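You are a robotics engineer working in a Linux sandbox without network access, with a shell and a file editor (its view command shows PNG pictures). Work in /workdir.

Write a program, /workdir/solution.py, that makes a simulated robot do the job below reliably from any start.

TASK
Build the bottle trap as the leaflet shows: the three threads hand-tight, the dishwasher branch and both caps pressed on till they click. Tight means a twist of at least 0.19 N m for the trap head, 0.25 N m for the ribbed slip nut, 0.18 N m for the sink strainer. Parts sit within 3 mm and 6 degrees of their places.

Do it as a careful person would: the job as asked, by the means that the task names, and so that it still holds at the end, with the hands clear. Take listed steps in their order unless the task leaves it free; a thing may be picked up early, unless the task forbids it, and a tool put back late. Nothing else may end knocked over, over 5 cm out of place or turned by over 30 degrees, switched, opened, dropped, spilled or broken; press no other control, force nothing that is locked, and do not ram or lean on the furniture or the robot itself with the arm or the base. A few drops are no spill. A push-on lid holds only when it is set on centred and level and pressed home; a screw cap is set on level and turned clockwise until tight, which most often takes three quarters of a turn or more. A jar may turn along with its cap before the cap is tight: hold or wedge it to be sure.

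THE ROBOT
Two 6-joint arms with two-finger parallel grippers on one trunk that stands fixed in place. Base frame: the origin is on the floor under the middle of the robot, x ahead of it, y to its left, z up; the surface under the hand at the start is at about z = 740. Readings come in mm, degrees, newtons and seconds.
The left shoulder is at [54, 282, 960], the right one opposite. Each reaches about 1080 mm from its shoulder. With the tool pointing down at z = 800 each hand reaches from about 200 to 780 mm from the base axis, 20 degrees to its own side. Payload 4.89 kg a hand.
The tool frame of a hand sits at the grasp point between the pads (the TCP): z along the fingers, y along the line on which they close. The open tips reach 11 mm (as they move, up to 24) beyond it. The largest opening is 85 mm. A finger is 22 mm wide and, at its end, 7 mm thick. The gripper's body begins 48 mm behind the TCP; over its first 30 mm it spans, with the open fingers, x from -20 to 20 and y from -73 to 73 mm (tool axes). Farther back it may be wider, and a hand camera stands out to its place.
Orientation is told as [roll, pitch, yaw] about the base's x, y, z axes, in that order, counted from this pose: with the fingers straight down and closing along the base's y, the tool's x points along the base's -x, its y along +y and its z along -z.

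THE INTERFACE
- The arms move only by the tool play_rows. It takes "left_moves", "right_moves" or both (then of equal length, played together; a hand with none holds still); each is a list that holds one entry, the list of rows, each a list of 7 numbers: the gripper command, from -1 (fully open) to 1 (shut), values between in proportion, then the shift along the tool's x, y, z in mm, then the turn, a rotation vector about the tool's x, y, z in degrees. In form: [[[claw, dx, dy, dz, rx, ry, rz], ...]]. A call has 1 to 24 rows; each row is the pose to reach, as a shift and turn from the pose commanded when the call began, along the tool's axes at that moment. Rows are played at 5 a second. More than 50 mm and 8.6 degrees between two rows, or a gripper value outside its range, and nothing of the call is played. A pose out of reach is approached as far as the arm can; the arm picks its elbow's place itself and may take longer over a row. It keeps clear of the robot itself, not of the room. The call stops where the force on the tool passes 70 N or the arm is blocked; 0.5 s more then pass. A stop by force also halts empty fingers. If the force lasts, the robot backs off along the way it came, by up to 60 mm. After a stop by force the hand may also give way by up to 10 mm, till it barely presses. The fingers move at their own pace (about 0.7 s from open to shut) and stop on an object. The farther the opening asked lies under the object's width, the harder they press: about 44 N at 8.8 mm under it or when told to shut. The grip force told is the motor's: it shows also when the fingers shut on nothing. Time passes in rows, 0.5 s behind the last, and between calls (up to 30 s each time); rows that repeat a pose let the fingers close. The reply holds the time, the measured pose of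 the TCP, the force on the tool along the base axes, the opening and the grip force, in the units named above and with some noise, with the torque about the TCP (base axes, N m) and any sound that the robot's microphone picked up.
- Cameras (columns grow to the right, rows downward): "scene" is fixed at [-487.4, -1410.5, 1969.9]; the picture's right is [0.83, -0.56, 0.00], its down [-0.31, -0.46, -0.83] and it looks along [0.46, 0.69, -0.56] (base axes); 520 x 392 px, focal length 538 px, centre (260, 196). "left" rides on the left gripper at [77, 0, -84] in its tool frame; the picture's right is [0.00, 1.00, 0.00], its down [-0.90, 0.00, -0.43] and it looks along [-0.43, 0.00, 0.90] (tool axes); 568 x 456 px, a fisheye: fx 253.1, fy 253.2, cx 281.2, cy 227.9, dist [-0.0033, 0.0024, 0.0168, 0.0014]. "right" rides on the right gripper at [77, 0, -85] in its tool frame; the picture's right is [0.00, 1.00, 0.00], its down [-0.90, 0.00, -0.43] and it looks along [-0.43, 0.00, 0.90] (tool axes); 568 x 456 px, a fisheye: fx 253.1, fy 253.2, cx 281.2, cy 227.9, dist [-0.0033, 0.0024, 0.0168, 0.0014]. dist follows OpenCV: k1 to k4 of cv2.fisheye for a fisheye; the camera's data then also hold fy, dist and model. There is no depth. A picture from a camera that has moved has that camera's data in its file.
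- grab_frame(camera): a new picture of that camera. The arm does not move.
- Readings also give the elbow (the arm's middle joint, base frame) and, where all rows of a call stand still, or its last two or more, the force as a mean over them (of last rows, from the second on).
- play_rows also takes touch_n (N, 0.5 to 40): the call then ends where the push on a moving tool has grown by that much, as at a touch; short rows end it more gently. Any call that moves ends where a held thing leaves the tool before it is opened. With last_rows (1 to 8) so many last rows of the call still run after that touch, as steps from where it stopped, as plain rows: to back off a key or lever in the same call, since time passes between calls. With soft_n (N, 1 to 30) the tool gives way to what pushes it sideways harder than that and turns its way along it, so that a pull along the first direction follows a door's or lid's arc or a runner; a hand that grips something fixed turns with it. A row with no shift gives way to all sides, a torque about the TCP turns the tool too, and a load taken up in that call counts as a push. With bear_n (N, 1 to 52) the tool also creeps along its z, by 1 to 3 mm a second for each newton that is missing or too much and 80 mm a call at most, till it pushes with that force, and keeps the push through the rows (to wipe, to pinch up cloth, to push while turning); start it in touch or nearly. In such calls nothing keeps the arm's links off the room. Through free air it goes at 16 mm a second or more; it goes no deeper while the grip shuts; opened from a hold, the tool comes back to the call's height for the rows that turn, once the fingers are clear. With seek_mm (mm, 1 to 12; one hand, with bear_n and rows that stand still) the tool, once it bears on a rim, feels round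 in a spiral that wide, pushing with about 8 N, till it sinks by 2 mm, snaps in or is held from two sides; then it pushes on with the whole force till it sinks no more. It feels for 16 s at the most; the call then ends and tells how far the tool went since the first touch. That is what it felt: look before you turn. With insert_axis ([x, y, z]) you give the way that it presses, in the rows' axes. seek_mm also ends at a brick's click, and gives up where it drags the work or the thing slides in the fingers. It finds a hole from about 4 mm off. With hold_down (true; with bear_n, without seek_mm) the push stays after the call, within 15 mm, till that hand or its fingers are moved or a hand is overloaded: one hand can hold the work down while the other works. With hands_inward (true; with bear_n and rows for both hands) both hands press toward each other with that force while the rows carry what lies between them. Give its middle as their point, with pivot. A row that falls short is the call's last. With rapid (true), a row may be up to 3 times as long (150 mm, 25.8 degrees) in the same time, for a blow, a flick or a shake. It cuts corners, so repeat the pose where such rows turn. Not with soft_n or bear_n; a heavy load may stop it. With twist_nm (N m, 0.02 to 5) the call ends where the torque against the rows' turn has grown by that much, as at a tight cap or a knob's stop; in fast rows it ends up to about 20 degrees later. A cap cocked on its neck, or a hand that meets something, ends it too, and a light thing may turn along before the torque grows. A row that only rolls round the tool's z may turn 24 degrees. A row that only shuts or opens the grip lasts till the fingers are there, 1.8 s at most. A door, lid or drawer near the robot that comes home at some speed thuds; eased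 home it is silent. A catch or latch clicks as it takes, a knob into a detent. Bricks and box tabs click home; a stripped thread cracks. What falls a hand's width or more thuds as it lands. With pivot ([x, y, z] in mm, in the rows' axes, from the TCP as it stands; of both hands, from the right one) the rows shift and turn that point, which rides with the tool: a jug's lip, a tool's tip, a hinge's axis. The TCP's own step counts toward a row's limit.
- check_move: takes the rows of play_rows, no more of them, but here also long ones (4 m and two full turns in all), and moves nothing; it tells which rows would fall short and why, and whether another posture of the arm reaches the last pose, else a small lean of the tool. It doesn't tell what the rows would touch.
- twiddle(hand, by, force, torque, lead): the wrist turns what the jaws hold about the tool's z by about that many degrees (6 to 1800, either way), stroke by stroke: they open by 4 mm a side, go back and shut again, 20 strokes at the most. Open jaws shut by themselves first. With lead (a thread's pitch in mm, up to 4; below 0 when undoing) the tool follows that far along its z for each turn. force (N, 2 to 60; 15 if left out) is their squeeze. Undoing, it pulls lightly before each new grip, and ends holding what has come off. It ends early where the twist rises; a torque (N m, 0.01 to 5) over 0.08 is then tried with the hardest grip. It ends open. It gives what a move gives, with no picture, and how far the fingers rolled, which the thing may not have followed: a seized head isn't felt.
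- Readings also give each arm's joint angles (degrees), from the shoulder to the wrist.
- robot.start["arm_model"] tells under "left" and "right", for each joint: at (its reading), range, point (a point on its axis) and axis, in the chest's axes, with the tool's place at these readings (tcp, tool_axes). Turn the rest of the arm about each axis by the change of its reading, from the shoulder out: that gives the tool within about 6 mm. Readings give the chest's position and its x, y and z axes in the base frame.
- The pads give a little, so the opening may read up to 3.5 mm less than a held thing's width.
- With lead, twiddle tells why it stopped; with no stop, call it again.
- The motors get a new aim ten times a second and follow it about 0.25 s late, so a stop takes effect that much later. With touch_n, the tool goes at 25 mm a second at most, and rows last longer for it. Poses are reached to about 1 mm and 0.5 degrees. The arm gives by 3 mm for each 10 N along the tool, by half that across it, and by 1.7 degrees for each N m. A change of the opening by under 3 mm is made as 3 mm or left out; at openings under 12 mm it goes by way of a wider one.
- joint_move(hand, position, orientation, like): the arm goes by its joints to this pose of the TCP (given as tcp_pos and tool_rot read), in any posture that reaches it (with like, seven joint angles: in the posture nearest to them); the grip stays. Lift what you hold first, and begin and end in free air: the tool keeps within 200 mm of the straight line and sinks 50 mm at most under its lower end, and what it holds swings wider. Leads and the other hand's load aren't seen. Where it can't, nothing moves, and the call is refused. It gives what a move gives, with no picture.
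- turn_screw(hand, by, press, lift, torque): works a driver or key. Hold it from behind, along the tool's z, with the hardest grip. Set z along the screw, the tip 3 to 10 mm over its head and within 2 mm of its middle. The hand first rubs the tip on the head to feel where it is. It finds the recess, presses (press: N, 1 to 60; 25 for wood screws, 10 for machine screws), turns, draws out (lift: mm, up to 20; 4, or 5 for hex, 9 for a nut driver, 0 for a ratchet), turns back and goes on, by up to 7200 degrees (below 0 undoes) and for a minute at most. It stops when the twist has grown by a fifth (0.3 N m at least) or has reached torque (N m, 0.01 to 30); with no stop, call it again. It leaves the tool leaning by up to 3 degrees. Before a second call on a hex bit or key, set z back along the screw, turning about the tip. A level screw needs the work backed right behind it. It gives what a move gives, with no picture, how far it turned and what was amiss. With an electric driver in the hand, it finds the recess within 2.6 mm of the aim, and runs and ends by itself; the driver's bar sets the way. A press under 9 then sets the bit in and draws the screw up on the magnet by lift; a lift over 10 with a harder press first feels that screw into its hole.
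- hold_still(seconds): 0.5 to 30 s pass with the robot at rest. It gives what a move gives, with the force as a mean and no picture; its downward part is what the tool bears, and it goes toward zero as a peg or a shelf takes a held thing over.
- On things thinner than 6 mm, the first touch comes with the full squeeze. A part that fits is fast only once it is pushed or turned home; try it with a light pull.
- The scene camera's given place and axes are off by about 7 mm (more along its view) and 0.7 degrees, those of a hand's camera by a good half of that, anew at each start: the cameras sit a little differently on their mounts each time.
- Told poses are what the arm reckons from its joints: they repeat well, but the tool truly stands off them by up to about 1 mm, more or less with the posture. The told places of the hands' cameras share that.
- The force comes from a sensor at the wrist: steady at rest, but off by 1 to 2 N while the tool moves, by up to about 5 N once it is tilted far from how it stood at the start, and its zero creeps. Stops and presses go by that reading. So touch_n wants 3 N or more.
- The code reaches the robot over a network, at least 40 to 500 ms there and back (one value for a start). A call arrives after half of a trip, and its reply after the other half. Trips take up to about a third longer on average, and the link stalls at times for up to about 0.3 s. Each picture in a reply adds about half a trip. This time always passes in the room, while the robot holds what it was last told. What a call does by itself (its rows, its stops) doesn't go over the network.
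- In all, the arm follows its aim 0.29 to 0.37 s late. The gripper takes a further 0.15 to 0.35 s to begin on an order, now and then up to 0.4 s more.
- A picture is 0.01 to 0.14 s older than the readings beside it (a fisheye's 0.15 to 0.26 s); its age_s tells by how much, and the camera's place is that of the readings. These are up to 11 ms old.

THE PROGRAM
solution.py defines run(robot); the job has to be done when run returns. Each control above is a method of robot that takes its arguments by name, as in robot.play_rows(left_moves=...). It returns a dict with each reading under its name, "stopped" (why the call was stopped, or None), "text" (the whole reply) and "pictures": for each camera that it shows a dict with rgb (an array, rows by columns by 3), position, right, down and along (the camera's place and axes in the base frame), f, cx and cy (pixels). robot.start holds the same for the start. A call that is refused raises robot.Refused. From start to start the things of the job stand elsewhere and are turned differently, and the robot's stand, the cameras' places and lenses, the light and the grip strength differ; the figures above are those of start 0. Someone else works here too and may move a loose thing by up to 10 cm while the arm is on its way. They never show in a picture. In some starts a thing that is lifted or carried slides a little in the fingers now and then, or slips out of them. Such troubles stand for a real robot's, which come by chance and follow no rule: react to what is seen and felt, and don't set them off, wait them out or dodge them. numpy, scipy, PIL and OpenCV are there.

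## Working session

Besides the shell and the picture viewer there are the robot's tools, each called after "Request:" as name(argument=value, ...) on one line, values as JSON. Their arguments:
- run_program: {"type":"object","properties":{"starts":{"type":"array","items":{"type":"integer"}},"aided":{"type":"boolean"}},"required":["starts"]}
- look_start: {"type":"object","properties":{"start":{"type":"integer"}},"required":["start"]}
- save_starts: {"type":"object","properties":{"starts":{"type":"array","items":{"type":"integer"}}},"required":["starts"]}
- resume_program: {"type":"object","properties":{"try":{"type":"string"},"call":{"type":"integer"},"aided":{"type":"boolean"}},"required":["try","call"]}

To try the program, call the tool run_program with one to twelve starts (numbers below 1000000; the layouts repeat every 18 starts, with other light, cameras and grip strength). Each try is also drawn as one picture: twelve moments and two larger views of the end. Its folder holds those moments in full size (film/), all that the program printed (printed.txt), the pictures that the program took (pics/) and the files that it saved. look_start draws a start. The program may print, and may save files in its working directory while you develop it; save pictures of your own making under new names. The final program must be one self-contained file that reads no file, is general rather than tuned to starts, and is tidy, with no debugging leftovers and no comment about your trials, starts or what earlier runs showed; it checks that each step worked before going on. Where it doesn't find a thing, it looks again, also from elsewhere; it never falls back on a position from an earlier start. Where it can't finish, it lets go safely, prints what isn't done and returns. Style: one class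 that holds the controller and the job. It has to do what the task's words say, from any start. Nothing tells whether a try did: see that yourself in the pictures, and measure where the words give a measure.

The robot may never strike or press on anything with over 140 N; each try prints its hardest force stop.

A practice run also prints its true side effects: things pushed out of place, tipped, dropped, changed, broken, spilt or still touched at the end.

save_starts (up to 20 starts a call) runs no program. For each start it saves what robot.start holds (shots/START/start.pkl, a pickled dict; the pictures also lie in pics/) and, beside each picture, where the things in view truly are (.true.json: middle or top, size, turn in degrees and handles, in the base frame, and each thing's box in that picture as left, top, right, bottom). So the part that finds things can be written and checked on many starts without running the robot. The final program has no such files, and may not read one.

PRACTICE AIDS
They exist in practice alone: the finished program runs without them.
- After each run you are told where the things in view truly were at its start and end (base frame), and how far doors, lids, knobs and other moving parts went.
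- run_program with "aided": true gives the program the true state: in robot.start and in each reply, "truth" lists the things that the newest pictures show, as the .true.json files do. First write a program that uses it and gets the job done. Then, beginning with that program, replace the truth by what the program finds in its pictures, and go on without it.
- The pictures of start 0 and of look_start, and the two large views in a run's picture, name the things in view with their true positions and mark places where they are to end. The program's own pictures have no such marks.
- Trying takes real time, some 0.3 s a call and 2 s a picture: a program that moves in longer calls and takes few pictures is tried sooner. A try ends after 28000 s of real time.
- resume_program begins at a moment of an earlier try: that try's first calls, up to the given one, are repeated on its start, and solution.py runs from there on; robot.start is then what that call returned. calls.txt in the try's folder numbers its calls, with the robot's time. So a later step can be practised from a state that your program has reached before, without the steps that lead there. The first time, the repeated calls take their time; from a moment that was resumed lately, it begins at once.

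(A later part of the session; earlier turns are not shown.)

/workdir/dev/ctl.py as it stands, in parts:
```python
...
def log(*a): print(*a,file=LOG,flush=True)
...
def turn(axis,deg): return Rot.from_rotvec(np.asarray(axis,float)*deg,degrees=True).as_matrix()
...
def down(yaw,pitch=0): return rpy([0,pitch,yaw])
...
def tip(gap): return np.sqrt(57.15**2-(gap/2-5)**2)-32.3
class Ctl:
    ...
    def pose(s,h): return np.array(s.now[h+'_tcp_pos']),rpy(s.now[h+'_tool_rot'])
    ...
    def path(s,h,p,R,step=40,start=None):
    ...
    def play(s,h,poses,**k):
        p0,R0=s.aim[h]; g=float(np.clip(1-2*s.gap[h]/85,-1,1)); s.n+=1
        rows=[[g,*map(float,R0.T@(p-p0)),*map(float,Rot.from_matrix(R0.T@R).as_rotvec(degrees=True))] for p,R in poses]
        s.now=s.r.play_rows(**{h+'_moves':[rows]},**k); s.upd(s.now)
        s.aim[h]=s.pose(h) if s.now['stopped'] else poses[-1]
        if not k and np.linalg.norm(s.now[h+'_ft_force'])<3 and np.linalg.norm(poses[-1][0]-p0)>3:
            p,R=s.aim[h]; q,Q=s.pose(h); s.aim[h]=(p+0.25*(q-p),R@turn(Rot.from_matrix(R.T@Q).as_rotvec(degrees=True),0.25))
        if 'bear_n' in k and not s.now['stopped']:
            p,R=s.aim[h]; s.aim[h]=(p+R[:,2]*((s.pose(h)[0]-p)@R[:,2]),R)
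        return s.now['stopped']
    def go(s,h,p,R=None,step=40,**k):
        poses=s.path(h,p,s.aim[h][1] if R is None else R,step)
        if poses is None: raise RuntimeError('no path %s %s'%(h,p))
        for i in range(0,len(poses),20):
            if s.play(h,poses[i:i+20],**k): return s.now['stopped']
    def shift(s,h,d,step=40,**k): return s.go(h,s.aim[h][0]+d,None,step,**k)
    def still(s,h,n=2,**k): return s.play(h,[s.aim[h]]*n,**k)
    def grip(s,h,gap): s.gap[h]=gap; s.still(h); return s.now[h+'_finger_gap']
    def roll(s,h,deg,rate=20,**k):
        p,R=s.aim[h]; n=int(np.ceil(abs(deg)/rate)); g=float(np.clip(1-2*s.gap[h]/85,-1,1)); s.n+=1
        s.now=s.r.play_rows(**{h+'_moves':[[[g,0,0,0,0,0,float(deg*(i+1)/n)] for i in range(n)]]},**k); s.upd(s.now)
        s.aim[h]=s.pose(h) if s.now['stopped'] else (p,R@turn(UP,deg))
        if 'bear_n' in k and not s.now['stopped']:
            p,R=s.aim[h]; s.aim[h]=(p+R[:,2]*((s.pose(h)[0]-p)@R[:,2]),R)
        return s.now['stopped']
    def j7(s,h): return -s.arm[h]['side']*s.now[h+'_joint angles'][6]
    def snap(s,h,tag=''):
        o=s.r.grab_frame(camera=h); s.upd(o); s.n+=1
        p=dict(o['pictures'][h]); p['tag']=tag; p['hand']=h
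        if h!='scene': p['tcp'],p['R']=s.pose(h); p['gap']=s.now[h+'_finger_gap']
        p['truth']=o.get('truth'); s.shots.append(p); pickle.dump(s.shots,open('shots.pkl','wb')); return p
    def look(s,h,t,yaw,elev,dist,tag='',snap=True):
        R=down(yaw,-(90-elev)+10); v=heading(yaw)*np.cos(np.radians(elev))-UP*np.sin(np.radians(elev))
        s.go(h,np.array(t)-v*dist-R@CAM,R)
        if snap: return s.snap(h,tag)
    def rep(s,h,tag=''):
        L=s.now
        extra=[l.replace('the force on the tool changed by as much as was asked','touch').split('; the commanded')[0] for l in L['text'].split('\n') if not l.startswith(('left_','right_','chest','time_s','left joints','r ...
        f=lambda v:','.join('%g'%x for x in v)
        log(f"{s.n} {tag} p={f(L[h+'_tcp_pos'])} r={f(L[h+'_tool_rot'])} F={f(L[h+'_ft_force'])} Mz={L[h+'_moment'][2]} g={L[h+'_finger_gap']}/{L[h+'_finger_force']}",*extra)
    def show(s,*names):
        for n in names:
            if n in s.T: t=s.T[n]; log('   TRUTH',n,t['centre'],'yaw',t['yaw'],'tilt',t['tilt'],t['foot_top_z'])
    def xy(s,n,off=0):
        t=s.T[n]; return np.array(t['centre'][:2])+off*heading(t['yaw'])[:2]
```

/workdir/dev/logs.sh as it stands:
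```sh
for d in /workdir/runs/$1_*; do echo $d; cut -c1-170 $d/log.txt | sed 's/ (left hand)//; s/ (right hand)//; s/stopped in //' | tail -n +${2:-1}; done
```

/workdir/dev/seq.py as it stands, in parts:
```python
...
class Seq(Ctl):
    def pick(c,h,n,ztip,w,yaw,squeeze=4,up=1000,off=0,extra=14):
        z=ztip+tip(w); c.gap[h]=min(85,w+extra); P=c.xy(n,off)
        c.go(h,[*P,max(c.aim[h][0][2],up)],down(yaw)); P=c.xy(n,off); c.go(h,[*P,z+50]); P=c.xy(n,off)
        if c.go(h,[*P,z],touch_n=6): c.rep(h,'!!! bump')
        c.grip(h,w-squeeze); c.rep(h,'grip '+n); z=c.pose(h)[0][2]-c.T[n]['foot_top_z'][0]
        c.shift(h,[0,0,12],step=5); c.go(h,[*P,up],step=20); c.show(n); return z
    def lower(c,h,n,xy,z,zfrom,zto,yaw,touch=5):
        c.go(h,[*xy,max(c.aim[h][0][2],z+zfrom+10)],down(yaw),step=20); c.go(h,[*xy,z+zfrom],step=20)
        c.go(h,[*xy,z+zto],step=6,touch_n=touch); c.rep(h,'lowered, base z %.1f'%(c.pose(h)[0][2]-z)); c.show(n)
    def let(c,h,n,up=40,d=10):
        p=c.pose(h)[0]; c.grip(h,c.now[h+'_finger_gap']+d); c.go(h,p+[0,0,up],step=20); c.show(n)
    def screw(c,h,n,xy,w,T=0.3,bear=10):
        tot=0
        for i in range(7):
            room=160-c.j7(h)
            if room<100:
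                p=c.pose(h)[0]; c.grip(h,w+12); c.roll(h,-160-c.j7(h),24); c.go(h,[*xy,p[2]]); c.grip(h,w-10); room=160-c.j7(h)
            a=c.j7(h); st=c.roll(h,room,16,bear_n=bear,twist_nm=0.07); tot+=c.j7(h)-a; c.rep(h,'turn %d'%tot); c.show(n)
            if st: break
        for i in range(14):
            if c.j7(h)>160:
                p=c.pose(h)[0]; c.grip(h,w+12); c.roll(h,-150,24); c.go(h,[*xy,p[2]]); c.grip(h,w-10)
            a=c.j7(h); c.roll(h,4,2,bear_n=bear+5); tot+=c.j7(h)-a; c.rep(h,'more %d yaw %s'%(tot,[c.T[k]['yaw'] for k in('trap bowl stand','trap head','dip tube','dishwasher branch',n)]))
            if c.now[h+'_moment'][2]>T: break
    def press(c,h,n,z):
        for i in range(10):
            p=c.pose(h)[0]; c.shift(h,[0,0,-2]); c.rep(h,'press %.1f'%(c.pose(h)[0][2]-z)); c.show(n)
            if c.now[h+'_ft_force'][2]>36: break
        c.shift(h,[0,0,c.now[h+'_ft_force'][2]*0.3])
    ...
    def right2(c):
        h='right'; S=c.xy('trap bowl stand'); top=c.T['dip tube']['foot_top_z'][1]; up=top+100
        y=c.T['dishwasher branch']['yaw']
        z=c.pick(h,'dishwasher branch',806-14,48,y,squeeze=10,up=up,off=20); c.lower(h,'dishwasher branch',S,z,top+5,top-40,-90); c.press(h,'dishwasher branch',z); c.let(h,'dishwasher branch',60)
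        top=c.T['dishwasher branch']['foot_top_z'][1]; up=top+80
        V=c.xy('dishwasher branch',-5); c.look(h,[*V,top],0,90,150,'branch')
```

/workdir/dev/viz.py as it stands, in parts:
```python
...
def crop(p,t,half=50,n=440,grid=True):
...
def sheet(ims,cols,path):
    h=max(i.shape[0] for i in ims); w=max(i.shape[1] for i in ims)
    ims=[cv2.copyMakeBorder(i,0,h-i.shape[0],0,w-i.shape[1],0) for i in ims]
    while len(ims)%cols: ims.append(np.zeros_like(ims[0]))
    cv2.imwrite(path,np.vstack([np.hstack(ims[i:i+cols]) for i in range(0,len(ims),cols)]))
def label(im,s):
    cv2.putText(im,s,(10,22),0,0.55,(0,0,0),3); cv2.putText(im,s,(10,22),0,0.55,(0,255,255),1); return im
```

```bash
cd /workdir; cat > /tmp/v.py <<'E'
import sys; sys.path.insert(0,'/workdir/dev')
from viz import *
S=pickle.load(open('runs/015_start14/shots.pkl','rb'))
ims=[]
for p in S:
    T={t['name']:t for t in p['truth']}; a=np.radians(T['trap head']['yaw']); u=np.array([np.cos(a),np.sin(a),0])
    t,hf={'vent':(np.array([635,0,890])+32*u,60),'head':(np.array([635,0,894])+32*u,60),'branch':([635,25,978],60)}[p['tag']]
    ims.append(label(crop(p,t,hf,480)[0],p['tag']))
sheet(ims,4,'/tmp/a.png')
E
python /tmp/v.py; grep -n "" runs/015_start14/calls.txt | sed -n '124,130p;172,176p'
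```

```text
124:124 267.9 s play_rows
125:125 272.5 s play_rows
126:126 273.9 s play_rows
127:127 277.5 s play_rows
128:128 281.7 s play_rows
129:129 283.9 s play_rows
130:130 287.5 s play_rows
172:172 352.1 s play_rows
173:173 355.7 s play_rows
174:174 355.9 s grab_frame
```

View /tmp/a.png

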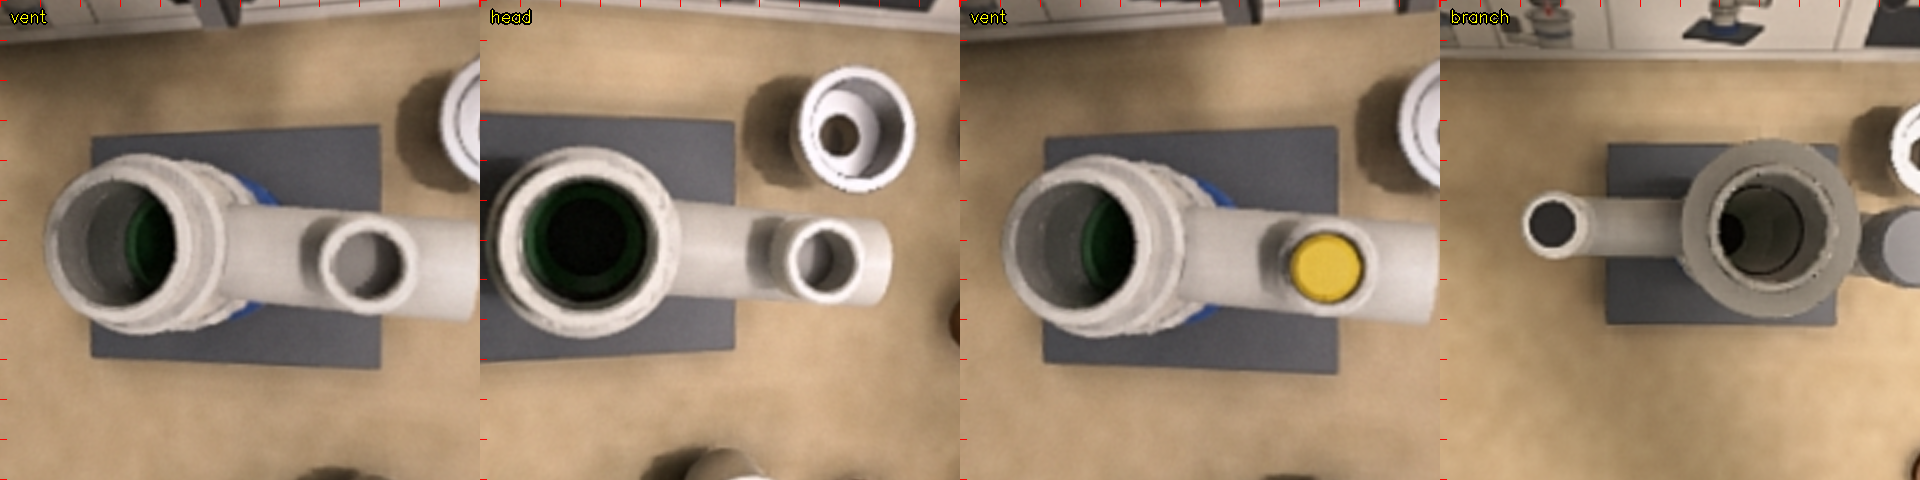

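```bash
cd /workdir; python - <<'E'
s=open('dev/ctl.py').read()
s=s.replace("s.aim[h]=(p+R[:,2]*((s.pose(h)[0]-p)@R[:,2]),R)","s.aim[h]=(p+R[:,2]*((s.pose(h)[0]-0.33*np.array(s.now[h+'_ft_force'])-p)@R[:,2]),R)")
open('dev/ctl.py','w').write(s)
s=open('dev/seq.py').read()
a=s.index("    def screw"); b=s.index("    def press")
s=s[:a]+'''    def screw(c,h,n,xy,w,T=0.3,bear=8,fast=700):
        tot=0; Y=lambda:[c.T[k]['yaw'] for k in('trap bowl stand','trap head','dip tube','dishwasher branch',n)]
        for i in range(20):
            if 165-c.j7(h)<60:
                p=c.pose(h)[0]; c.grip(h,w+12); c.go(h,p); c.roll(h,-165-c.j7(h),24); c.grip(h,w-10)
            room=165-c.j7(h); a=c.j7(h)
            if tot<fast-20: st=c.roll(h,min(room,fast-tot),16,bear_n=bear)
            else: st=c.roll(h,min(room,96),4,bear_n=bear,twist_nm=0.1)
            tot+=c.j7(h)-a; c.rep(h,'turn %d %s'%(tot,Y())); c.show(n)
            if st: break
        for t in T:
            p=c.pose(h)[0]; c.grip(h,w+12); c.go(h,p)
            if c.j7(h)>100: c.roll(h,-90,24)
            c.grip(h,w-10); c.still(h,bear_n=bear+4); c.rep(h,'ready')
            a=c.j7(h); c.roll(h,36,1.5,bear_n=bear+4,twist_nm=t); tot+=c.j7(h)-a; c.rep(h,'T %.2f tot %d %s'%(t,tot,Y())); c.show(n)
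'''+s[b:]
s=s.replace("c.rep(h,'press %.1f'%(c.pose(h)[0][2]-z)); c.show(n)","c.rep(h,'press %.1f'%(c.pose(h)[0][2]-z))\n            if 'snap' in c.now['text']: break")
s+='''    def right3(c):
        h='right'; S=c.xy('dip tube'); top=c.T['dishwasher branch']['foot_top_z'][1]; up=top+80
        V=c.xy('dishwasher branch',-35.5)
        z=c.pick(h,'spigot cap',760-11,25,0,squeeze=10,up=up); c.lower(h,'spigot cap',V,z,top+5,top-40,-90); c.press(h,'spigot cap',z); c.let(h,'spigot cap',60)
        z=c.pick(h,'strainer gasket',756,48,0,squeeze=4,up=up); c.lower(h,'strainer gasket',S,z,top+10,top-10,0); c.let(h,'strainer gasket',60)
        z=c.pick(h,'sink strainer',792-10,58,90,squeeze=10,up=up+30); c.lower(h,'sink strainer',S,z,top+10,top-30,0)
        c.screw(h,'sink strainer',S,58,[0.2,0.26,0.35,0.5],fast=400); c.let(h,'sink strainer',60); top=c.T['sink strainer']['foot_top_z'][1]
        c.look(h,[*S,top],0,90,150,'strainer')
        z=c.pick(h,'strainer insert',789-9,15,0,up=top+70); c.lower(h,'strainer insert',S,z,top+5,top-40,0); c.let(h,'strainer insert',60)
        c.look(h,[*S,top],0,90,150,'strainer'); c.look(h,[*S,930],20,15,230,'side')
'''
open('dev/seq.py','w').write(s)
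E
cat > solution.py <<'E'
import sys,time; sys.path.insert(0,'/workdir/dev')
from seq import *
def run(robot):
    c=Seq(robot); h='right'; c.snap(h); S=c.xy('dip tube')
    c.screw(h,'ribbed slip nut',S,49,[0.2,0.3,0.36]); c.let(h,'ribbed slip nut',100); c.show('dip tube','slip washer')
    c.right2(); c.right3()
E
```

```text
(no output)
```

Request:
resume_program(try="runs/015_start14", call=127, aided=true)

```text
start 14: the program ran to its end; ended at 746 s after 183 calls; force stops 0; side effects: none; picture: runs/016_start14/film.png
truly, at the start (base frame, mm): catch cup middle [699.0, 122.0, 785.0], turned 156.0 degrees; bowl seal middle [495.0, 250.0, 763.0], turned -90.0 degrees; vent float middle [552.0, 164.0, 764.0], turned 35.0 degrees; dip tube middle [606.0, -375.0, 822.0], turned 21.0 degrees; slip washer middle [485.0, -140.0, 764.0], turned -90.0 degrees; strainer gasket middle [585.0, -300.0, 763.0], turned -90.0 degrees; strainer insert middle [685.0, -220.0, 770.0], turned -90.0 degrees; trap head middle [595.0, 248.0, 789.0], turned -90.0 degrees; vent cap middle [526.0, 337.0, 765.0], turned -159.0 degrees; ribbed slip nut middle [477.0, -234.0, 763.0], turned 79.0 degrees; dishwasher branch middle [498.0, -49.0, 779.0], turned -63.0 degrees; spigot cap middle [676.0, -377.0, 750.0], turned 52.0 degrees; sink strainer middle [683.0, -121.0, 772.0], turned 95.0 degrees; trap bowl stand middle [635.0, 0.0, 791.0], turned -90.0 degrees; trap parts board middle [690.0, 0.0, 761.0], turned -90.0 degrees; yellow dish towel middle [820.0, -491.0, 769.0], its own corners [[933.0, -545.0, 746.0], [835.0, -499.0, 741.0], [741.0, -443.0, 741.0], [850.0, -430.0, 741.0]], 16% lying open
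truly, at the end (base frame, mm): catch cup middle [634.0, 0.0, 807.0], turned -38.0 degrees; bowl seal middle [634.0, 1.0, 833.0], turned -91.0 degrees; vent float middle [629.0, -64.0, 887.0], turned 119.0 degrees; dip tube middle [635.0, 1.0, 859.0], turned -145.0 degrees; slip washer middle [634.0, 1.0, 898.0], turned -90.0 degrees; strainer gasket middle [585.0, -299.0, 763.0], turned -90.0 degrees; strainer insert middle [635.0, 2.0, 997.0], turned -90.0 degrees; trap head middle [632.0, -31.0, 857.0], turned -95.0 degrees; vent cap middle [629.0, -63.0, 893.0], turned -169.0 degrees; ribbed slip nut middle [634.0, 0.0, 896.0], turned 74.0 degrees; dishwasher branch middle [640.0, -19.0, 951.0], turned 104.0 degrees; spigot cap middle [648.0, -53.0, 972.0], turned 157.0 degrees; sink strainer middle [635.0, 1.0, 979.0], turned -142.0 degrees; trap bowl stand middle [634.0, 0.0, 791.0], turned -90.0 degrees; trap parts board middle [690.0, 0.0, 761.0], turned -90.0 degrees; leaflet middle [839.0, 0.0, 885.0], turned -90.0 degrees
```

```bash
cd /workdir; sh dev/logs.sh 016 | sed 's/ r=[^ ]*//; s/TRUTH//; s/tilt 0//'
```

```text
/workdir/runs/016_start14
2 turn 139 [-90.0, -95.0, 21.0, -63.0, -60.0] p=634.5,-0.6,915.7 F=1.6,-1.7,7.7 Mz=0.05 g=48.1/36.6
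    ribbed slip nut [634.0, 0.0, 901.0] yaw -60.0  [890.0, 912.0]
7 turn 469 [-90.0, -95.0, 21.0, -63.0, -30.0] p=634.3,-0.9,912.6 F=-1.2,-4.4,8.2 Mz=0.05 g=48.8/36.6
    ribbed slip nut [634.0, 0.0, 899.0] yaw -30.0  [888.0, 910.0]
12 turn 699 [-90.0, -95.0, 21.0, -63.0, 100.0] p=634.7,-0.8,910.1 F=0.8,-3.7,7.5 Mz=0.04 g=48.8/37.7
    ribbed slip nut [634.0, 0.0, 898.0] yaw 100.0  [887.0, 909.0]
13 turn 796 [-90.0, -95.0, 21.0, -63.0, 4.0] p=634.4,-0.7,909.7 F=1.3,-3.4,7.8 Mz=0.05 g=48.8/37.7
    ribbed slip nut [634.0, 0.0, 898.0] yaw 4.0  [886.0, 909.0]
18 turn 891 [-90.0, -95.0, 21.0, -63.0, -92.0] p=634.6,-0.2,907.5 F=2.4,-2.9,7.8 Mz=0.06 g=48.4/38.2
    ribbed slip nut [634.0, 0.0, 897.0] yaw -92.0  [886.0, 908.0]
19 turn 987 [-90.0, -95.0, 21.0, -63.0, 171.0] p=634.8,-0.7,906.8 F=0.8,-4.3,7.7 Mz=0.06 g=48.4/37.9
    ribbed slip nut [634.0, 0.0, 896.0] yaw 171.0  [885.0, 907.0]
20 turn 1078 [-90.0, -95.0, 21.0, -63.0, 81.0] p=634.8,-0.6,906.2 F=0.5,-0.7,0.3 Mz=-0.11 g=48.4/38.1 row 24: the torque grew by the a
    ribbed slip nut [634.0, 0.0, 896.0] yaw 81.0  [885.0, 907.0]
25 ready p=635,-0.4,906.7 F=-1.8,-1.1,11.9 Mz=0.04 g=48.4/42.1
26 T 0.20 tot 1080 [-90.0, -95.0, 21.0, -63.0, 79.0] p=635,-0.4,906.7 F=0.6,-0.3,0.6 Mz=-0.17 g=48.4/43.1 row 3: the torque grew b
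    ribbed slip nut [634.0, 0.0, 896.0] yaw 79.0  [885.0, 907.0]
30 ready p=634.5,-0.6,907.2 F=-2.7,-1.8,13.9 Mz=0.03 g=48.4/35.3
31 T 0.30 tot 1082 [-90.0, -95.0, 21.0, -63.0, 77.0] p=634.4,-0.6,907.2 F=0,0.4,0.4 Mz=-0.24 g=48.4/34.9 row 3: the torque grew by
    ribbed slip nut [634.0, 0.0, 896.0] yaw 77.0  [885.0, 907.0]
35 ready p=634.4,-0.6,907.3 F=-2.8,-1.3,15.5 Mz=0.04 g=48.4/42.2
36 T 0.36 tot 1084 [-90.0, -95.0, 21.0, -63.0, 74.0] p=634.5,-0.6,907.4 F=0.2,0.2,0.9 Mz=-0.31 g=48.4/41.7 row 3: the torque grew by
    ribbed slip nut [634.0, 0.0, 896.0] yaw 74.0  [885.0, 907.0]
    ribbed slip nut [634.0, 0.0, 896.0] yaw 74.0  [885.0, 907.0]
    dip tube [635.0, 1.0, 859.0] yaw 21.0  [777.0, 942.0]
    slip washer [634.0, 1.0, 898.0] yaw -90.0  [894.0, 902.0]
42 grip dishwasher branch p=507.7,-67.3,813.8 F=-0.5,0.1,0.6 Mz=0.02 g=48.1/36.5
    dishwasher branch [498.0, -49.0, 1007.0] yaw -63.0  [980.0, 1034.0]
47 lowered, base z 924.8 p=633.8,-0.2,986.6 F=0.4,0.1,1 Mz=0.02 g=48.1/36.2 row 7: touch
    dishwasher branch [634.0, 21.0, 952.0] yaw -90.0 tilt 1 [925.0, 980.0]
48 press 924.7 p=633.8,-0.2,986.5 F=0,0.1,3.6 Mz=0.02 g=48.1/36.0
49 press 924.6 p=633.9,-0.1,986.4 F=-0.1,-0.3,7.7 Mz=0.03 g=48.1/36.6
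50 press 924.5 p=634.1,0,986.3 F=-0.4,-0.5,11.4 Mz=0.01 g=48.1/36.3
51 press 924.3 p=634.3,-0.4,986.1 F=-0.7,0.2,15.2 Mz=0.02 g=48.1/36.6
52 press 924.3 p=634.7,0.2,986.1 F=-1.9,-0.8,17.3 Mz=0.01 g=48.1/36.4
53 press 923.6 p=634.7,0.1,985.4 F=-1.1,0,19.6 Mz=0.02 g=48.1/36.4 heard: snap
    dishwasher branch [635.0, 21.0, 951.0] yaw -90.0  [924.0, 978.0]
62 grip spigot cap p=675.5,-377,773.1 F=-0.3,0.5,0.1 Mz=0.02 g=24.8/37.7
    spigot cap [676.0, -377.0, 1035.0] yaw 52.0  [1025.0, 1045.0]
68 lowered, base z 961.8 p=636,56.7,994.9 F=-0.3,-0.2,-0.4 Mz=0.0 g=24.8/37.4 heard: snap row 7: touch
    spigot cap [636.0, 57.0, 972.0] yaw -38.0  [962.0, 982.0]
69 press 961.7 p=635.9,56.8,994.8 F=-0.5,0.1,1.7 Mz=0.0 g=24.8/38.1
70 press 961.5 p=635.8,57,994.6 F=-0.2,0.7,5.6 Mz=0.0 g=24.8/37.5
71 press 961.3 p=635.9,57.2,994.4 F=-0.5,0.5,9.9 Mz=-0.01 g=24.8/37.6
72 press 961.5 p=635.9,57,994.6 F=-0.6,2.5,13.8 Mz=0.01 g=24.8/37.8
73 press 961.4 p=635.7,57.2,994.5 F=-0.1,2.6,15.2 Mz=0.01 g=24.8/37.4
74 press 961.2 p=636.1,57.3,994.3 F=-1,2.7,18.9 Mz=-0.01 g=24.8/37.8
75 press 960.8 p=636.1,57.6,993.9 F=-0.3,2.1,22.1 Mz=0.0 g=24.8/37.6
76 press 959.9 p=635.9,58.3,993 F=-0.8,2.5,25.2 Mz=0.01 g=24.8/37.4
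77 press 959.8 p=636.3,58.2,992.9 F=-1.2,3.5,27.7 Mz=-0.01 g=24.8/37.4
78 press 958.9 p=636.6,58.2,992 F=-0.3,2.4,29.1 Mz=0.06 g=24.8/38.2
    spigot cap [637.0, 58.0, 971.0] yaw -39.0 tilt 1 [961.0, 982.0]
85 grip strainer gasket p=585.2,-300.1,778 F=0.5,0.4,-0.1 Mz=0.02 g=48.1/12.1
    strainer gasket [585.0, -299.0, 763.0] yaw -90.0  [760.0, 767.0]
91 lowered, base z 971.9 p=635.3,0.5,989.9 F=0.1,-0.1,0.6 Mz=0.03 g=44.5/0.8 row 5: touch
    strainer gasket [585.0, -299.0, 763.0] yaw -90.0  [760.0, 767.0]
    strainer gasket [585.0, -299.0, 763.0] yaw -90.0  [760.0, 767.0]
97 grip sink strainer p=683.8,-121,801.6 F=0.2,0.4,0.6 Mz=0.02 g=57.6/36.7
    sink strainer [682.0, -121.0, 1058.0] yaw 95.0  [1038.0, 1078.0]
102 lowered, base z 965.1 p=635.9,0.7,1014.7 F=-0.4,0.1,-1.1 Mz=0.03 g=57.6/37.1 row 7: touch
    sink strainer [635.0, 1.0, 985.0] yaw 5.0  [965.0, 1005.0]
103 turn 139 [-90.0, -95.0, 16.0, -95.0, -135.0] p=635.8,0.6,1013.8 F=-2.3,-2.8,5.6 Mz=0.05 g=57.6/36.9
    sink strainer [636.0, 1.0, 984.0] yaw -135.0 tilt 1 [964.0, 1005.0]
108 turn 399 [-90.0, -95.0, 12.0, -99.0, -35.0] p=635,1,1010.3 F=-1.4,-1.7,8.2 Mz=0.04 g=56.9/34.9
    sink strainer [635.0, 1.0, 983.0] yaw -35.0  [963.0, 1003.0]
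109 turn 469 [-90.0, -95.0, 10.0, -100.0, -105.0] p=635.3,0.9,1009.9 F=-0.7,-0.3,7.8 Mz=0.04 g=56.9/35.2
    sink strainer [634.0, 1.0, 982.0] yaw -105.0  [962.0, 1002.0]
114 turn 565 [-90.0, -95.0, 8.0, -102.0, 159.0] p=635,0.7,1007.3 F=-0.6,-1.1,8.2 Mz=0.05 g=57.6/36.3
    sink strainer [634.0, 1.0, 982.0] yaw 159.0  [962.0, 1002.0]
115 turn 661 [-90.0, -95.0, 7.0, -104.0, 63.0] p=635.2,0.5,1006.8 F=-0.7,-1.2,8 Mz=0.04 g=57.6/37.6
    sink strainer [635.0, 1.0, 981.0] yaw 63.0  [961.0, 1002.0]
116 turn 757 [-90.0, -95.0, 4.0, -107.0, -33.0] p=634.8,1.1,1006.3 F=-0.8,-1.1,7.5 Mz=0.05 g=57.6/37.1
    sink strainer [634.0, 1.0, 981.0] yaw -33.0  [961.0, 1001.0]
121 turn 853 [-90.0, -95.0, 0.0, -110.0, -129.0] p=634.6,1,1003.9 F=0,-0.6,7.6 Mz=0.04 g=57.6/39.3
    sink strainer [634.0, 1.0, 980.0] yaw -129.0  [960.0, 1001.0]
122 turn 949 [-90.0, -95.0, -2.0, -113.0, 135.0] p=634.7,0.5,1003.3 F=0.1,-3,7.8 Mz=0.04 g=57.6/38.4
    sink strainer [634.0, 1.0, 980.0] yaw 135.0  [960.0, 1000.0]
123 turn 1045 [-90.0, -95.0, -4.0, -114.0, 39.0] p=634.4,0.6,1002.8 F=0.1,-1,7.9 Mz=0.04 g=57.6/38.3
    sink strainer [634.0, 1.0, 979.0] yaw 39.0  [959.0, 999.0]
128 turn 1141 [-90.0, -95.0, -64.0, -174.0, -56.0] p=634.5,1,1001.2 F=0.2,0.3,8.1 Mz=0.03 g=57.2/36.5
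    sink strainer [634.0, 0.0, 979.0] yaw -56.0  [959.0, 999.0]
129 turn 1237 [-90.0, -95.0, -158.0, 92.0, -152.0] p=635.1,0.5,1001.2 F=1.3,-1.2,7.7 Mz=0.1 g=57.2/37.1
    sink strainer [633.0, 1.0, 979.0] yaw -152.0  [959.0, 999.0]
130 turn 1333 [-90.0, -95.0, 107.0, -4.0, 112.0] p=633.9,0.4,1000.8 F=-0.4,-1,7.9 Mz=0.05 g=57.2/36.0
    sink strainer [634.0, 2.0, 979.0] yaw 112.0 tilt 1 [959.0, 999.0]
135 turn 1429 [-90.0, -95.0, 11.0, -100.0, 16.0] p=634,1.3,998.8 F=1.3,0.9,6.6 Mz=0.04 g=56.3/42.3
    sink strainer [634.0, 0.0, 979.0] yaw 16.0  [959.0, 999.0]
136 turn 1525 [-90.0, -95.0, -85.0, 164.0, -80.0] p=634.6,0.2,998.9 F=0.6,-1.6,7.5 Mz=0.05 g=56.3/42.5
    sink strainer [633.0, 1.0, 979.0] yaw -80.0 tilt 1 [959.0, 999.0]
137 turn 1621 [-90.0, -95.0, 179.0, 68.0, -176.0] p=633.5,-0,998.9 F=-0.6,-0.9,7.7 Mz=0.06 g=56.3/42.2
    sink strainer [633.0, 2.0, 979.0] yaw -176.0 tilt 1 [959.0, 1000.0]
142 turn 1717 [-90.0, -95.0, 83.0, -28.0, 88.0] p=634,1.6,996.8 F=1,1.9,6.8 Mz=0.05 g=57.2/36.2
    sink strainer [634.0, 0.0, 979.0] yaw 88.0  [959.0, 999.0]
143 turn 1802 [-90.0, -95.0, -2.0, -113.0, 3.0] p=634.3,0.5,997.1 F=0.4,0.4,0.2 Mz=0.01 g=57.2/36.3 row 23: the torque grew by the
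    sink strainer [632.0, 1.0, 979.0] yaw 3.0 tilt 1 [959.0, 1000.0]
147 ready p=634.6,0.5,997.1 F=-1.2,-0.9,13.2 Mz=0.02 g=57.2/34.7
148 T 0.20 tot 1838 [-90.0, -95.0, -37.0, -148.0, -34.0] p=635.2,0.3,996.8 F=-1.4,-1.6,13.5 Mz=0.08 g=57.2/34.3
    sink strainer [635.0, 1.0, 979.0] yaw -34.0  [959.0, 999.0]
152 ready p=635.3,0.4,994.7 F=-0.9,-1.2,13.6 Mz=0.03 g=57.2/42.5
153 T 0.26 tot 1874 [-90.0, -95.0, -73.0, 176.0, -70.0] p=635.1,0.2,994.6 F=-1.3,-0.8,11.4 Mz=0.09 g=56.9/41.8
    sink strainer [635.0, 1.0, 979.0] yaw -70.0  [959.0, 999.0]
157 ready p=635.3,0.2,991.5 F=-1,-0.8,14 Mz=0.03 g=56.9/34.1
158 T 0.35 tot 1910 [-90.0, -95.0, -110.0, 140.0, -106.0] p=635.1,0.4,991.3 F=-0.5,0.3,12 Mz=0.0 g=56.9/34.4
    sink strainer [635.0, 1.0, 979.0] yaw -106.0  [959.0, 999.0]
163 ready p=635.6,0.5,989.3 F=-0.6,-1.1,13.4 Mz=0.04 g=56.9/42.9
164 T 0.50 tot 1946 [-90.0, -95.0, -145.0, 104.0, -142.0] p=635.4,0.2,989.3 F=-2.1,-0.8,11.1 Mz=0.07 g=56.9/42.4
    sink strainer [635.0, 1.0, 979.0] yaw -142.0  [959.0, 999.0]
    sink strainer [635.0, 1.0, 979.0] yaw -142.0  [959.0, 999.0]
172 grip strainer insert p=684.8,-220,804.1 F=0.4,0.2,-0.2 Mz=0.04 g=16.0/16.6
    strainer insert [684.0, -219.0, 1035.0] yaw -90.0  [1017.0, 1054.0]
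177 lowered, base z 977.5 p=634.6,0.8,1029.6 F=0.1,0.7,0.7 Mz=0.02 g=16.0/16.8 row 8: touch
    strainer insert [634.0, 2.0, 997.0] yaw -90.0  [978.0, 1015.0]
    strainer insert [635.0, 2.0, 997.0] yaw -90.0  [978.0, 1015.0]
```

```bash
cd /workdir; python - <<'E'
s=open('dev/ctl.py').read()
s=s.replace("-0.33*np.array","-0.5*np.array")
s=s.replace("""        if not k and np.linalg.norm(s.now[h+'_ft_force'])<3 and np.linalg.norm(poses[-1][0]-p0)>3:
            p,R=s.aim[h]; q,Q=s.pose(h); s.aim[h]=(p+0.25*(q-p),R@turn(Rot.from_matrix(R.T@Q).as_rotvec(degrees=True),0.25))
""","""        if not k and np.linalg.norm(s.now[h+'_ft_force'])<3:
            p,R=s.aim[h]; q,Q=s.pose(h); w=1 if np.linalg.norm(q-p)>1.5 else 0.25*(np.linalg.norm(p-p0)>3)
            s.aim[h]=(p+w*(q-p),R@turn(Rot.from_matrix(R.T@Q).as_rotvec(degrees=True),w))
""")
open('dev/ctl.py','w').write(s)
E
cat > solution.py <<'E'
import sys,time; sys.path.insert(0,'/workdir/dev')
from seq import *
def run(robot):
    c=Seq(robot)
    for h,n,w in(('left','bowl seal',50),('right','strainer gasket',48)):
        c.gap[h]=w+12; P=c.xy(n); c.go(h,[*P,1000],down(0)); z=754+tip(w)
        Z=lambda:'%.0f/%d'%(c.T[n]['centre'][2]-763-(c.pose(h)[0][2]-z),c.T[n]['tilt'])
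        G=lambda:'%.1f/%.1f'%(c.now[h+'_finger_gap'],c.now[h+'_finger_force'])
        for sq in(0.1,0.35,0.6,0.8,0.6):
            c.go(h,[*P,z+20]); c.go(h,[*P,z]); c.grip(h,w-sq); o=[G(),Z()]
            c.shift(h,[0,0,7],step=4); o+=[G(),Z()]
            c.shift(h,[0,0,100],step=25); c.shift(h,[0,0,-100],step=25); o+=[G(),Z()]
            log(n,sq,*o); c.go(h,[*P,z],step=4); c.grip(h,w+12)
        c.grip(h,w-0.6); c.shift(h,[0,0,7],step=4); log(G(),Z()); c.grip(h,w-10); log('squashed',G(),Z())
        for i in range(2): c.shift(h,[0,0,150]); c.shift(h,[0,0,-150]); log('shaken',G(),Z())
        c.snap(h,'held'); c.grip(h,w-0.8); log('round',G(),Z()); c.shift(h,[0,0,-7],step=4); c.grip(h,w+12); c.show(n); c.shift(h,[0,0,250])
E
```

```text
(no output)
```

Request:
run_program(starts=[12,30,48,66], aided=true)

```text
start 12: the program ran to its end; ended at 163 s after 106 calls; force stops 1, the hardest at 70 N; side effects: none; picture: runs/017_start12/film.png
truly, at the start (base frame, mm): catch cup middle [536.0, 170.0, 785.0], turned 125.0 degrees; bowl seal middle [545.0, 350.0, 763.0], turned -90.0 degrees; vent float middle [797.0, 396.0, 764.0], turned -19.0 degrees; dip tube middle [737.0, -277.0, 822.0], turned 18.0 degrees; slip washer middle [535.0, -40.0, 764.0], turned -90.0 degrees; strainer gasket middle [635.0, -200.0, 763.0], turned -90.0 degrees; strainer insert middle [735.0, -120.0, 770.0], turned -90.0 degrees; trap head middle [639.0, 296.0, 775.0], turned -4.0 degrees; vent cap middle [560.0, 416.0, 765.0], turned -128.0 degrees; ribbed slip nut middle [527.0, 63.0, 763.0], turned -92.0 degrees; dishwasher branch middle [628.0, -65.0, 779.0], turned 11.0 degrees; spigot cap middle [608.0, -278.0, 750.0], turned 134.0 degrees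; sink strainer middle [735.0, -40.0, 772.0], turned -90.0 degrees; trap bowl stand middle [685.0, 100.0, 791.0], turned -90.0 degrees; trap parts board middle [740.0, 100.0, 761.0], turned -90.0 degrees; leaflet middle [889.0, 100.0, 885.0], turned -90.0 degrees
truly, at the end (base frame, mm): catch cup middle [536.0, 170.0, 785.0], turned 125.0 degrees; bowl seal middle [546.0, 344.0, 764.0], turned -92.0 degrees; vent float middle [797.0, 396.0, 764.0], turned -19.0 degrees; dip tube middle [737.0, -277.0, 822.0], turned 18.0 degrees; slip washer middle [535.0, -40.0, 764.0], turned -90.0 degrees; strainer gasket middle [635.0, -200.0, 763.0], turned -91.0 degrees; strainer insert middle [735.0, -120.0, 770.0], turned -90.0 degrees; trap head middle [639.0, 297.0, 775.0], turned -4.0 degrees; vent cap middle [560.0, 416.0, 765.0], turned -129.0 degrees; ribbed slip nut middle [527.0, 63.0, 763.0], turned -92.0 degrees; dishwasher branch middle [628.0, -65.0, 779.0], turned 11.0 degrees; spigot cap middle [608.0, -278.0, 750.0], turned 134.0 degrees; sink strainer middle [735.0, -40.0, 772.0], turned -90.0 degrees; trap bowl stand middle [685.0, 100.0, 791.0], turned -90.0 degrees; yellow dish towel middle [870.0, -391.0, 769.0], its own corners [[983.0, -445.0, 746.0], [885.0, -399.0, 741.0], [791.0, -343.0, 741.0], [900.0, -330.0, 741.0]], 16% lying open; trap parts board middle [740.0, 100.0, 761.0], turned -90.0 degrees

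start 30: the program ran to its end; ended at 182 s after 106 calls; force stops 1, the hardest at 70 N; side effects: none; picture: runs/017_start30/film.png
truly, at the start (base frame, mm): catch cup middle [536.0, 170.0, 785.0], turned 125.0 degrees; bowl seal middle [545.0, 350.0, 763.0], turned -90.0 degrees; vent float middle [797.0, 396.0, 764.0], turned -19.0 degrees; dip tube middle [737.0, -277.0, 822.0], turned 18.0 degrees; slip washer middle [535.0, -40.0, 764.0], turned -90.0 degrees; strainer gasket middle [635.0, -200.0, 763.0], turned -90.0 degrees; strainer insert middle [735.0, -120.0, 770.0], turned -90.0 degrees; trap head middle [639.0, 296.0, 775.0], turned -4.0 degrees; vent cap middle [560.0, 416.0, 765.0], turned -128.0 degrees; ribbed slip nut middle [527.0, 63.0, 763.0], turned -92.0 degrees; dishwasher branch middle [628.0, -65.0, 779.0], turned 11.0 degrees; spigot cap middle [608.0, -278.0, 750.0], turned 134.0 degrees; sink strainer middle [735.0, -40.0, 772.0], turned -90.0 degrees; trap bowl stand middle [685.0, 100.0, 791.0], turned -90.0 degrees; trap parts board middle [740.0, 100.0, 761.0], turned -90.0 degrees; leaflet middle [889.0, 100.0, 885.0], turned -90.0 degrees
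truly, at the end (base frame, mm): catch cup middle [536.0, 170.0, 785.0], turned 125.0 degrees; bowl seal middle [545.0, 344.0, 764.0], turned -87.0 degrees; vent float middle [797.0, 396.0, 764.0], turned -19.0 degrees; dip tube middle [737.0, -277.0, 822.0], turned 18.0 degrees; slip washer middle [535.0, -40.0, 764.0], turned -90.0 degrees; strainer gasket middle [635.0, -200.0, 763.0], turned -90.0 degrees; strainer insert middle [735.0, -120.0, 770.0], turned -90.0 degrees; trap head middle [639.0, 297.0, 775.0], turned -4.0 degrees; vent cap middle [560.0, 416.0, 765.0], turned -129.0 degrees; ribbed slip nut middle [527.0, 63.0, 763.0], turned -92.0 degrees; dishwasher branch middle [628.0, -65.0, 779.0], turned 11.0 degrees; spigot cap middle [608.0, -278.0, 750.0], turned 134.0 degrees; sink strainer middle [735.0, -40.0, 772.0], turned -90.0 degrees; trap bowl stand middle [685.0, 100.0, 791.0], turned -90.0 degrees; yellow dish towel middle [870.0, -391.0, 769.0], its own corners [[983.0, -445.0, 746.0], [885.0, -399.0, 741.0], [791.0, -343.0, 741.0], [900.0, -330.0, 741.0]], 16% lying open; trap parts board middle [740.0, 100.0, 761.0], turned -90.0 degrees

start 48: the program ran to its end; ended at 167 s after 106 calls; force stops 0; side effects: none; picture: runs/017_start48/film.png
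truly, at the start (base frame, mm): catch cup middle [536.0, 170.0, 785.0], turned 125.0 degrees; bowl seal middle [545.0, 350.0, 763.0], turned -90.0 degrees; vent float middle [797.0, 396.0, 764.0], turned -19.0 degrees; dip tube middle [737.0, -277.0, 822.0], turned 18.0 degrees; slip washer middle [535.0, -40.0, 764.0], turned -90.0 degrees; strainer gasket middle [635.0, -200.0, 763.0], turned -90.0 degrees; strainer insert middle [735.0, -120.0, 770.0], turned -90.0 degrees; trap head middle [639.0, 296.0, 775.0], turned -4.0 degrees; vent cap middle [560.0, 416.0, 765.0], turned -128.0 degrees; ribbed slip nut middle [527.0, 63.0, 763.0], turned -92.0 degrees; dishwasher branch middle [628.0, -65.0, 779.0], turned 11.0 degrees; spigot cap middle [608.0, -278.0, 750.0], turned 134.0 degrees; sink strainer middle [735.0, -40.0, 772.0], turned -90.0 degrees; leaflet middle [889.0, 100.0, 885.0], turned -90.0 degrees; trap bowl stand middle [685.0, 100.0, 791.0], turned -90.0 degrees; orange t-shirt middle [859.0, 572.0, 772.0], its own corners (two of the hem, then the upper outer ends) [[855.0, 651.0, 741.0], [863.0, 579.0, 741.0], [761.0, 523.0, 741.0], [936.0, 627.0, 741.0]], the middle of its top edge [837.0, 488.0, 745.0], 20% lying open
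truly, at the end (base frame, mm): catch cup middle [536.0, 170.0, 785.0], turned 125.0 degrees; bowl seal middle [546.0, 342.0, 763.0], turned -95.0 degrees; vent float middle [797.0, 396.0, 764.0], turned -19.0 degrees; dip tube middle [737.0, -277.0, 822.0], turned 18.0 degrees; slip washer middle [535.0, -40.0, 764.0], turned -90.0 degrees; strainer gasket middle [635.0, -200.0, 763.0], turned -89.0 degrees; strainer insert middle [735.0, -120.0, 770.0], turned -90.0 degrees; trap head middle [639.0, 296.0, 775.0], turned -4.0 degrees; vent cap middle [560.0, 416.0, 765.0], turned -129.0 degrees; ribbed slip nut middle [527.0, 63.0, 763.0], turned -92.0 degrees; dishwasher branch middle [628.0, -65.0, 779.0], turned 11.0 degrees; spigot cap middle [608.0, -278.0, 750.0], turned 134.0 degrees; sink strainer middle [735.0, -40.0, 772.0], turned -90.0 degrees; trap bowl stand middle [685.0, 100.0, 791.0], turned -90.0 degrees; yellow dish towel middle [870.0, -391.0, 769.0], its own corners [[983.0, -445.0, 746.0], [885.0, -399.0, 741.0], [791.0, -343.0, 741.0], [900.0, -330.0, 741.0]], 16% lying open; trap parts board middle [740.0, 100.0, 761.0], turned -90.0 degrees

start 66: the program ran to its end; ended at 156 s after 106 calls; force stops 1, the hardest at 70 N; side effects: none; picture: runs/017_start66/film.png
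truly, at the start (base frame, mm): catch cup middle [536.0, 170.0, 785.0], turned 125.0 degrees; bowl seal middle [545.0, 350.0, 763.0], turned -90.0 degrees; vent float middle [797.0, 396.0, 764.0], turned -19.0 degrees; dip tube middle [737.0, -277.0, 822.0], turned 18.0 degrees; slip washer middle [535.0, -40.0, 764.0], turned -90.0 degrees; strainer gasket middle [635.0, -200.0, 763.0], turned -90.0 degrees; strainer insert middle [735.0, -120.0, 770.0], turned -90.0 degrees; trap head middle [639.0, 296.0, 775.0], turned -4.0 degrees; vent cap middle [560.0, 416.0, 765.0], turned -128.0 degrees; ribbed slip nut middle [527.0, 63.0, 763.0], turned -92.0 degrees; dishwasher branch middle [628.0, -65.0, 779.0], turned 11.0 degrees; spigot cap middle [608.0, -278.0, 750.0], turned 134.0 degrees; sink strainer middle [735.0, -40.0, 772.0], turned -90.0 degrees; trap bowl stand middle [685.0, 100.0, 791.0], turned -90.0 degrees; trap parts board middle [740.0, 100.0, 761.0], turned -90.0 degrees; yellow dish towel middle [870.0, -391.0, 769.0], its own corners [[983.0, -445.0, 746.0], [885.0, -399.0, 741.0], [791.0, -343.0, 741.0], [900.0, -330.0, 741.0]], 16% lying open
truly, at the end (base frame, mm): catch cup middle [536.0, 170.0, 785.0], turned 125.0 degrees; bowl seal middle [547.0, 357.0, 763.0], turned -88.0 degrees; vent float middle [797.0, 396.0, 764.0], turned -19.0 degrees; dip tube middle [737.0, -277.0, 822.0], turned 18.0 degrees; slip washer middle [535.0, -40.0, 764.0], turned -90.0 degrees; strainer gasket middle [635.0, -200.0, 763.0], turned -90.0 degrees; strainer insert middle [735.0, -120.0, 770.0], turned -90.0 degrees; trap head middle [639.0, 296.0, 775.0], turned -4.0 degrees; vent cap middle [560.0, 416.0, 765.0], turned -128.0 degrees;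 ribbed slip nut middle [527.0, 63.0, 763.0], turned -92.0 degrees; dishwasher branch middle [628.0, -65.0, 779.0], turned 11.0 degrees; spigot cap middle [608.0, -278.0, 750.0], turned 134.0 degrees; sink strainer middle [735.0, -40.0, 772.0], turned -90.0 degrees; trap bowl stand middle [685.0, 100.0, 791.0], turned -90.0 degrees; yellow dish towel middle [870.0, -391.0, 769.0], its own corners [[983.0, -445.0, 746.0], [885.0, -399.0, 741.0], [791.0, -343.0, 741.0], [900.0, -330.0, 741.0]], 16% lying open; trap parts board middle [740.0, 100.0, 761.0], turned -90.0 degrees
```

```bash
cd /workdir; sh dev/logs.sh 017 | sed 's/ r=[^ ]*//; s/TRUTH//; s/bowl //; s/strainer //'
```

```text
/workdir/runs/017_start12
seal 0.1 50.6/0.1 1/0 50.6/0.0 -7/0 50.6/0.1 -6/0
seal 0.35 49.9/1.0 0/0 49.6/0.6 -1/0 49.6/0.6 -1/0
seal 0.6 49.9/0.5 -1/0 49.9/0.7 -1/0 49.9/0.2 0/0
seal 0.8 49.9/0.6 -0/0 49.9/0.1 -1/0 49.9/0.5 -0/0
seal 0.6 49.9/0.1 0/0 49.9/0.1 -0/0 49.9/0.0 -1/0
49.9/0.0 -1/0
squashed 48.3/29.1 -4/5
shaken 38.4/0.2 -14/0
shaken 38.4/0.0 -13/0
round 49.3/0.1 -13/0
    seal [546.0, 344.0, 764.0] yaw -92.0 tilt 13 [754.0, 773.0]
gasket 0.1 48.3/0.0 -1/0 48.3/0.1 -7/0 48.3/0.2 -7/0
gasket 0.35 48.3/0.0 -0/0 48.3/0.0 -7/0 48.3/0.0 -7/0
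gasket 0.6 48.0/1.1 1/0 47.7/0.8 -1/0 47.7/0.1 0/0
gasket 0.8 48.0/0.5 1/0 48.0/0.3 0/0 48.0/0.2 1/0
gasket 0.6 48.0/0.5 -0/0 48.0/0.4 0/0 48.0/0.7 1/0
48.0/0.4 -1/0
squashed 38.4/1.4 -3/0
shaken 38.7/1.6 -2/2
shaken 38.4/1.6 -2/1
round 47.7/0.7 -7/0
    gasket [635.0, -200.0, 763.0] yaw -91.0 tilt 0 [760.0, 767.0]
/workdir/runs/017_start30
seal 0.1 50.4/0.0 0/0 50.4/0.0 -6/0 50.4/0.1 -6/0
seal 0.35 50.4/0.1 0/0 50.4/0.0 -7/0 50.4/0.0 -7/0
seal 0.6 49.9/1.1 0/0 49.5/0.8 -3/0 49.5/1.0 -2/0
seal 0.8 49.9/0.6 -0/0 49.9/0.0 0/0 49.9/0.5 0/0
seal 0.6 49.9/0.0 0/0 49.9/0.1 -0/0 49.9/0.1 -1/0
49.9/0.1 -2/0
squashed 46.9/17.6 -5/3
shaken 40.0/0.1 -13/0
shaken 40.0/0.0 -13/0
round 48.8/0.1 -12/0
    seal [545.0, 344.0, 764.0] yaw -87.0 tilt 13 [755.0, 773.0]
gasket 0.1 48.4/0.0 0/0 48.4/0.0 -7/0 48.0/0.0 -7/0
gasket 0.35 48.0/0.1 0/0 48.0/0.1 -7/0 48.0/0.1 -7/0
gasket 0.6 48.0/2.1 1/1 47.3/1.1 -1/1 47.5/0.8 -2/1
gasket 0.8 48.0/0.2 0/0 48.0/0.4 1/0 48.0/0.2 1/0
gasket 0.6 48.0/0.6 1/0 48.0/0.1 1/0 48.0/0.2 1/0
48.0/0.6 0/0
squashed 38.5/2.1 -3/2
shaken 38.5/1.6 -2/1
shaken 38.5/1.1 -3/1
round 47.5/1.2 -6/0
    gasket [635.0, -200.0, 763.0] yaw -90.0 tilt 0 [760.0, 767.0]
/workdir/runs/017_start48
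seal 0.1 50.4/0.1 -0/0 50.4/0.0 -7/0 50.4/0.0 -7/0
seal 0.35 50.4/0.1 0/0 50.4/0.0 -7/0 50.4/0.1 -7/0
seal 0.6 49.9/0.5 0/0 49.7/0.2 -2/0 49.7/0.9 -2/0
seal 0.8 49.9/0.3 -1/0 49.9/0.6 -1/0 49.9/0.4 -0/0
seal 0.6 49.9/0.3 0/0 49.9/0.1 0/0 49.9/0.0 -0/0
49.9/0.0 -1/0
squashed 40.3/0.7 -3/0
shaken 40.0/0.4 -6/21
shaken 40.0/0.8 -7/19
round 48.9/0.1 -7/20
    seal [546.0, 342.0, 763.0] yaw -95.0 tilt 19 [751.0, 775.0]
gasket 0.1 48.4/0.0 -1/0 48.4/0.0 -7/0 48.4/0.1 -7/0
gasket 0.35 48.1/0.1 0/0 48.1/0.1 -7/0 48.1/0.1 -6/0
gasket 0.6 48.1/1.5 1/2 47.6/1.0 -1/2 47.6/0.8 -0/2
gasket 0.8 48.1/0.3 1/0 48.1/0.1 1/0 48.1/0.4 1/0
gasket 0.6 48.1/0.6 1/0 48.1/0.5 0/0 48.1/0.7 1/0
48.1/0.0 0/0
squashed 38.5/1.5 -2/1
shaken 38.7/0.9 -2/0
shaken 38.7/1.6 -3/0
round 47.6/0.1 -7/0
    gasket [635.0, -200.0, 763.0] yaw -89.0 tilt 0 [760.0, 767.0]
/workdir/runs/017_start66
seal 0.1 50.4/0.1 -0/0 50.4/0.1 -7/0 50.4/0.0 -7/0
seal 0.35 50.4/0.2 -0/0 50.4/0.0 -7/0 50.4/0.0 -6/0
seal 0.6 49.9/1.4 -0/0 49.6/1.3 -1/0 49.6/0.8 -3/0
seal 0.8 49.9/0.7 -0/1 49.9/0.2 0/1 49.9/0.5 0/1
seal 0.6 49.9/0.2 1/2 49.9/0.5 1/2 49.9/0.3 1/2
49.9/0.0 -2/0
squashed 49.9/34.9 -4/6
shaken 38.4/0.7 -13/0
shaken 41.6/0.0 -13/0
round 49.6/0.1 -12/0
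    seal [547.0, 357.0, 763.0] yaw -88.0 tilt 19 [750.0, 776.0]
gasket 0.1 48.3/0.0 -0/0 48.3/0.1 -7/0 48.0/0.1 -7/0
gasket 0.35 48.0/0.0 0/0 48.0/0.1 -7/0 48.0/0.1 -7/0
gasket 0.6 48.0/1.5 -0/0 47.7/1.0 -1/0 47.7/0.4 -1/0
gasket 0.8 48.0/0.9 1/1 48.0/0.6 2/1 48.0/1.3 1/1
gasket 0.6 48.0/0.0 -0/0 48.0/0.2 1/0 48.0/0.4 0/0
48.0/0.1 -0/0
squashed 38.4/0.9 -3/0
shaken 38.4/1.6 -2/1
shaken 38.4/1.2 -2/0
round 47.7/0.6 -6/0
    gasket [635.0, -200.0, 763.0] yaw -90.0 tilt 0 [760.0, 767.0]
```

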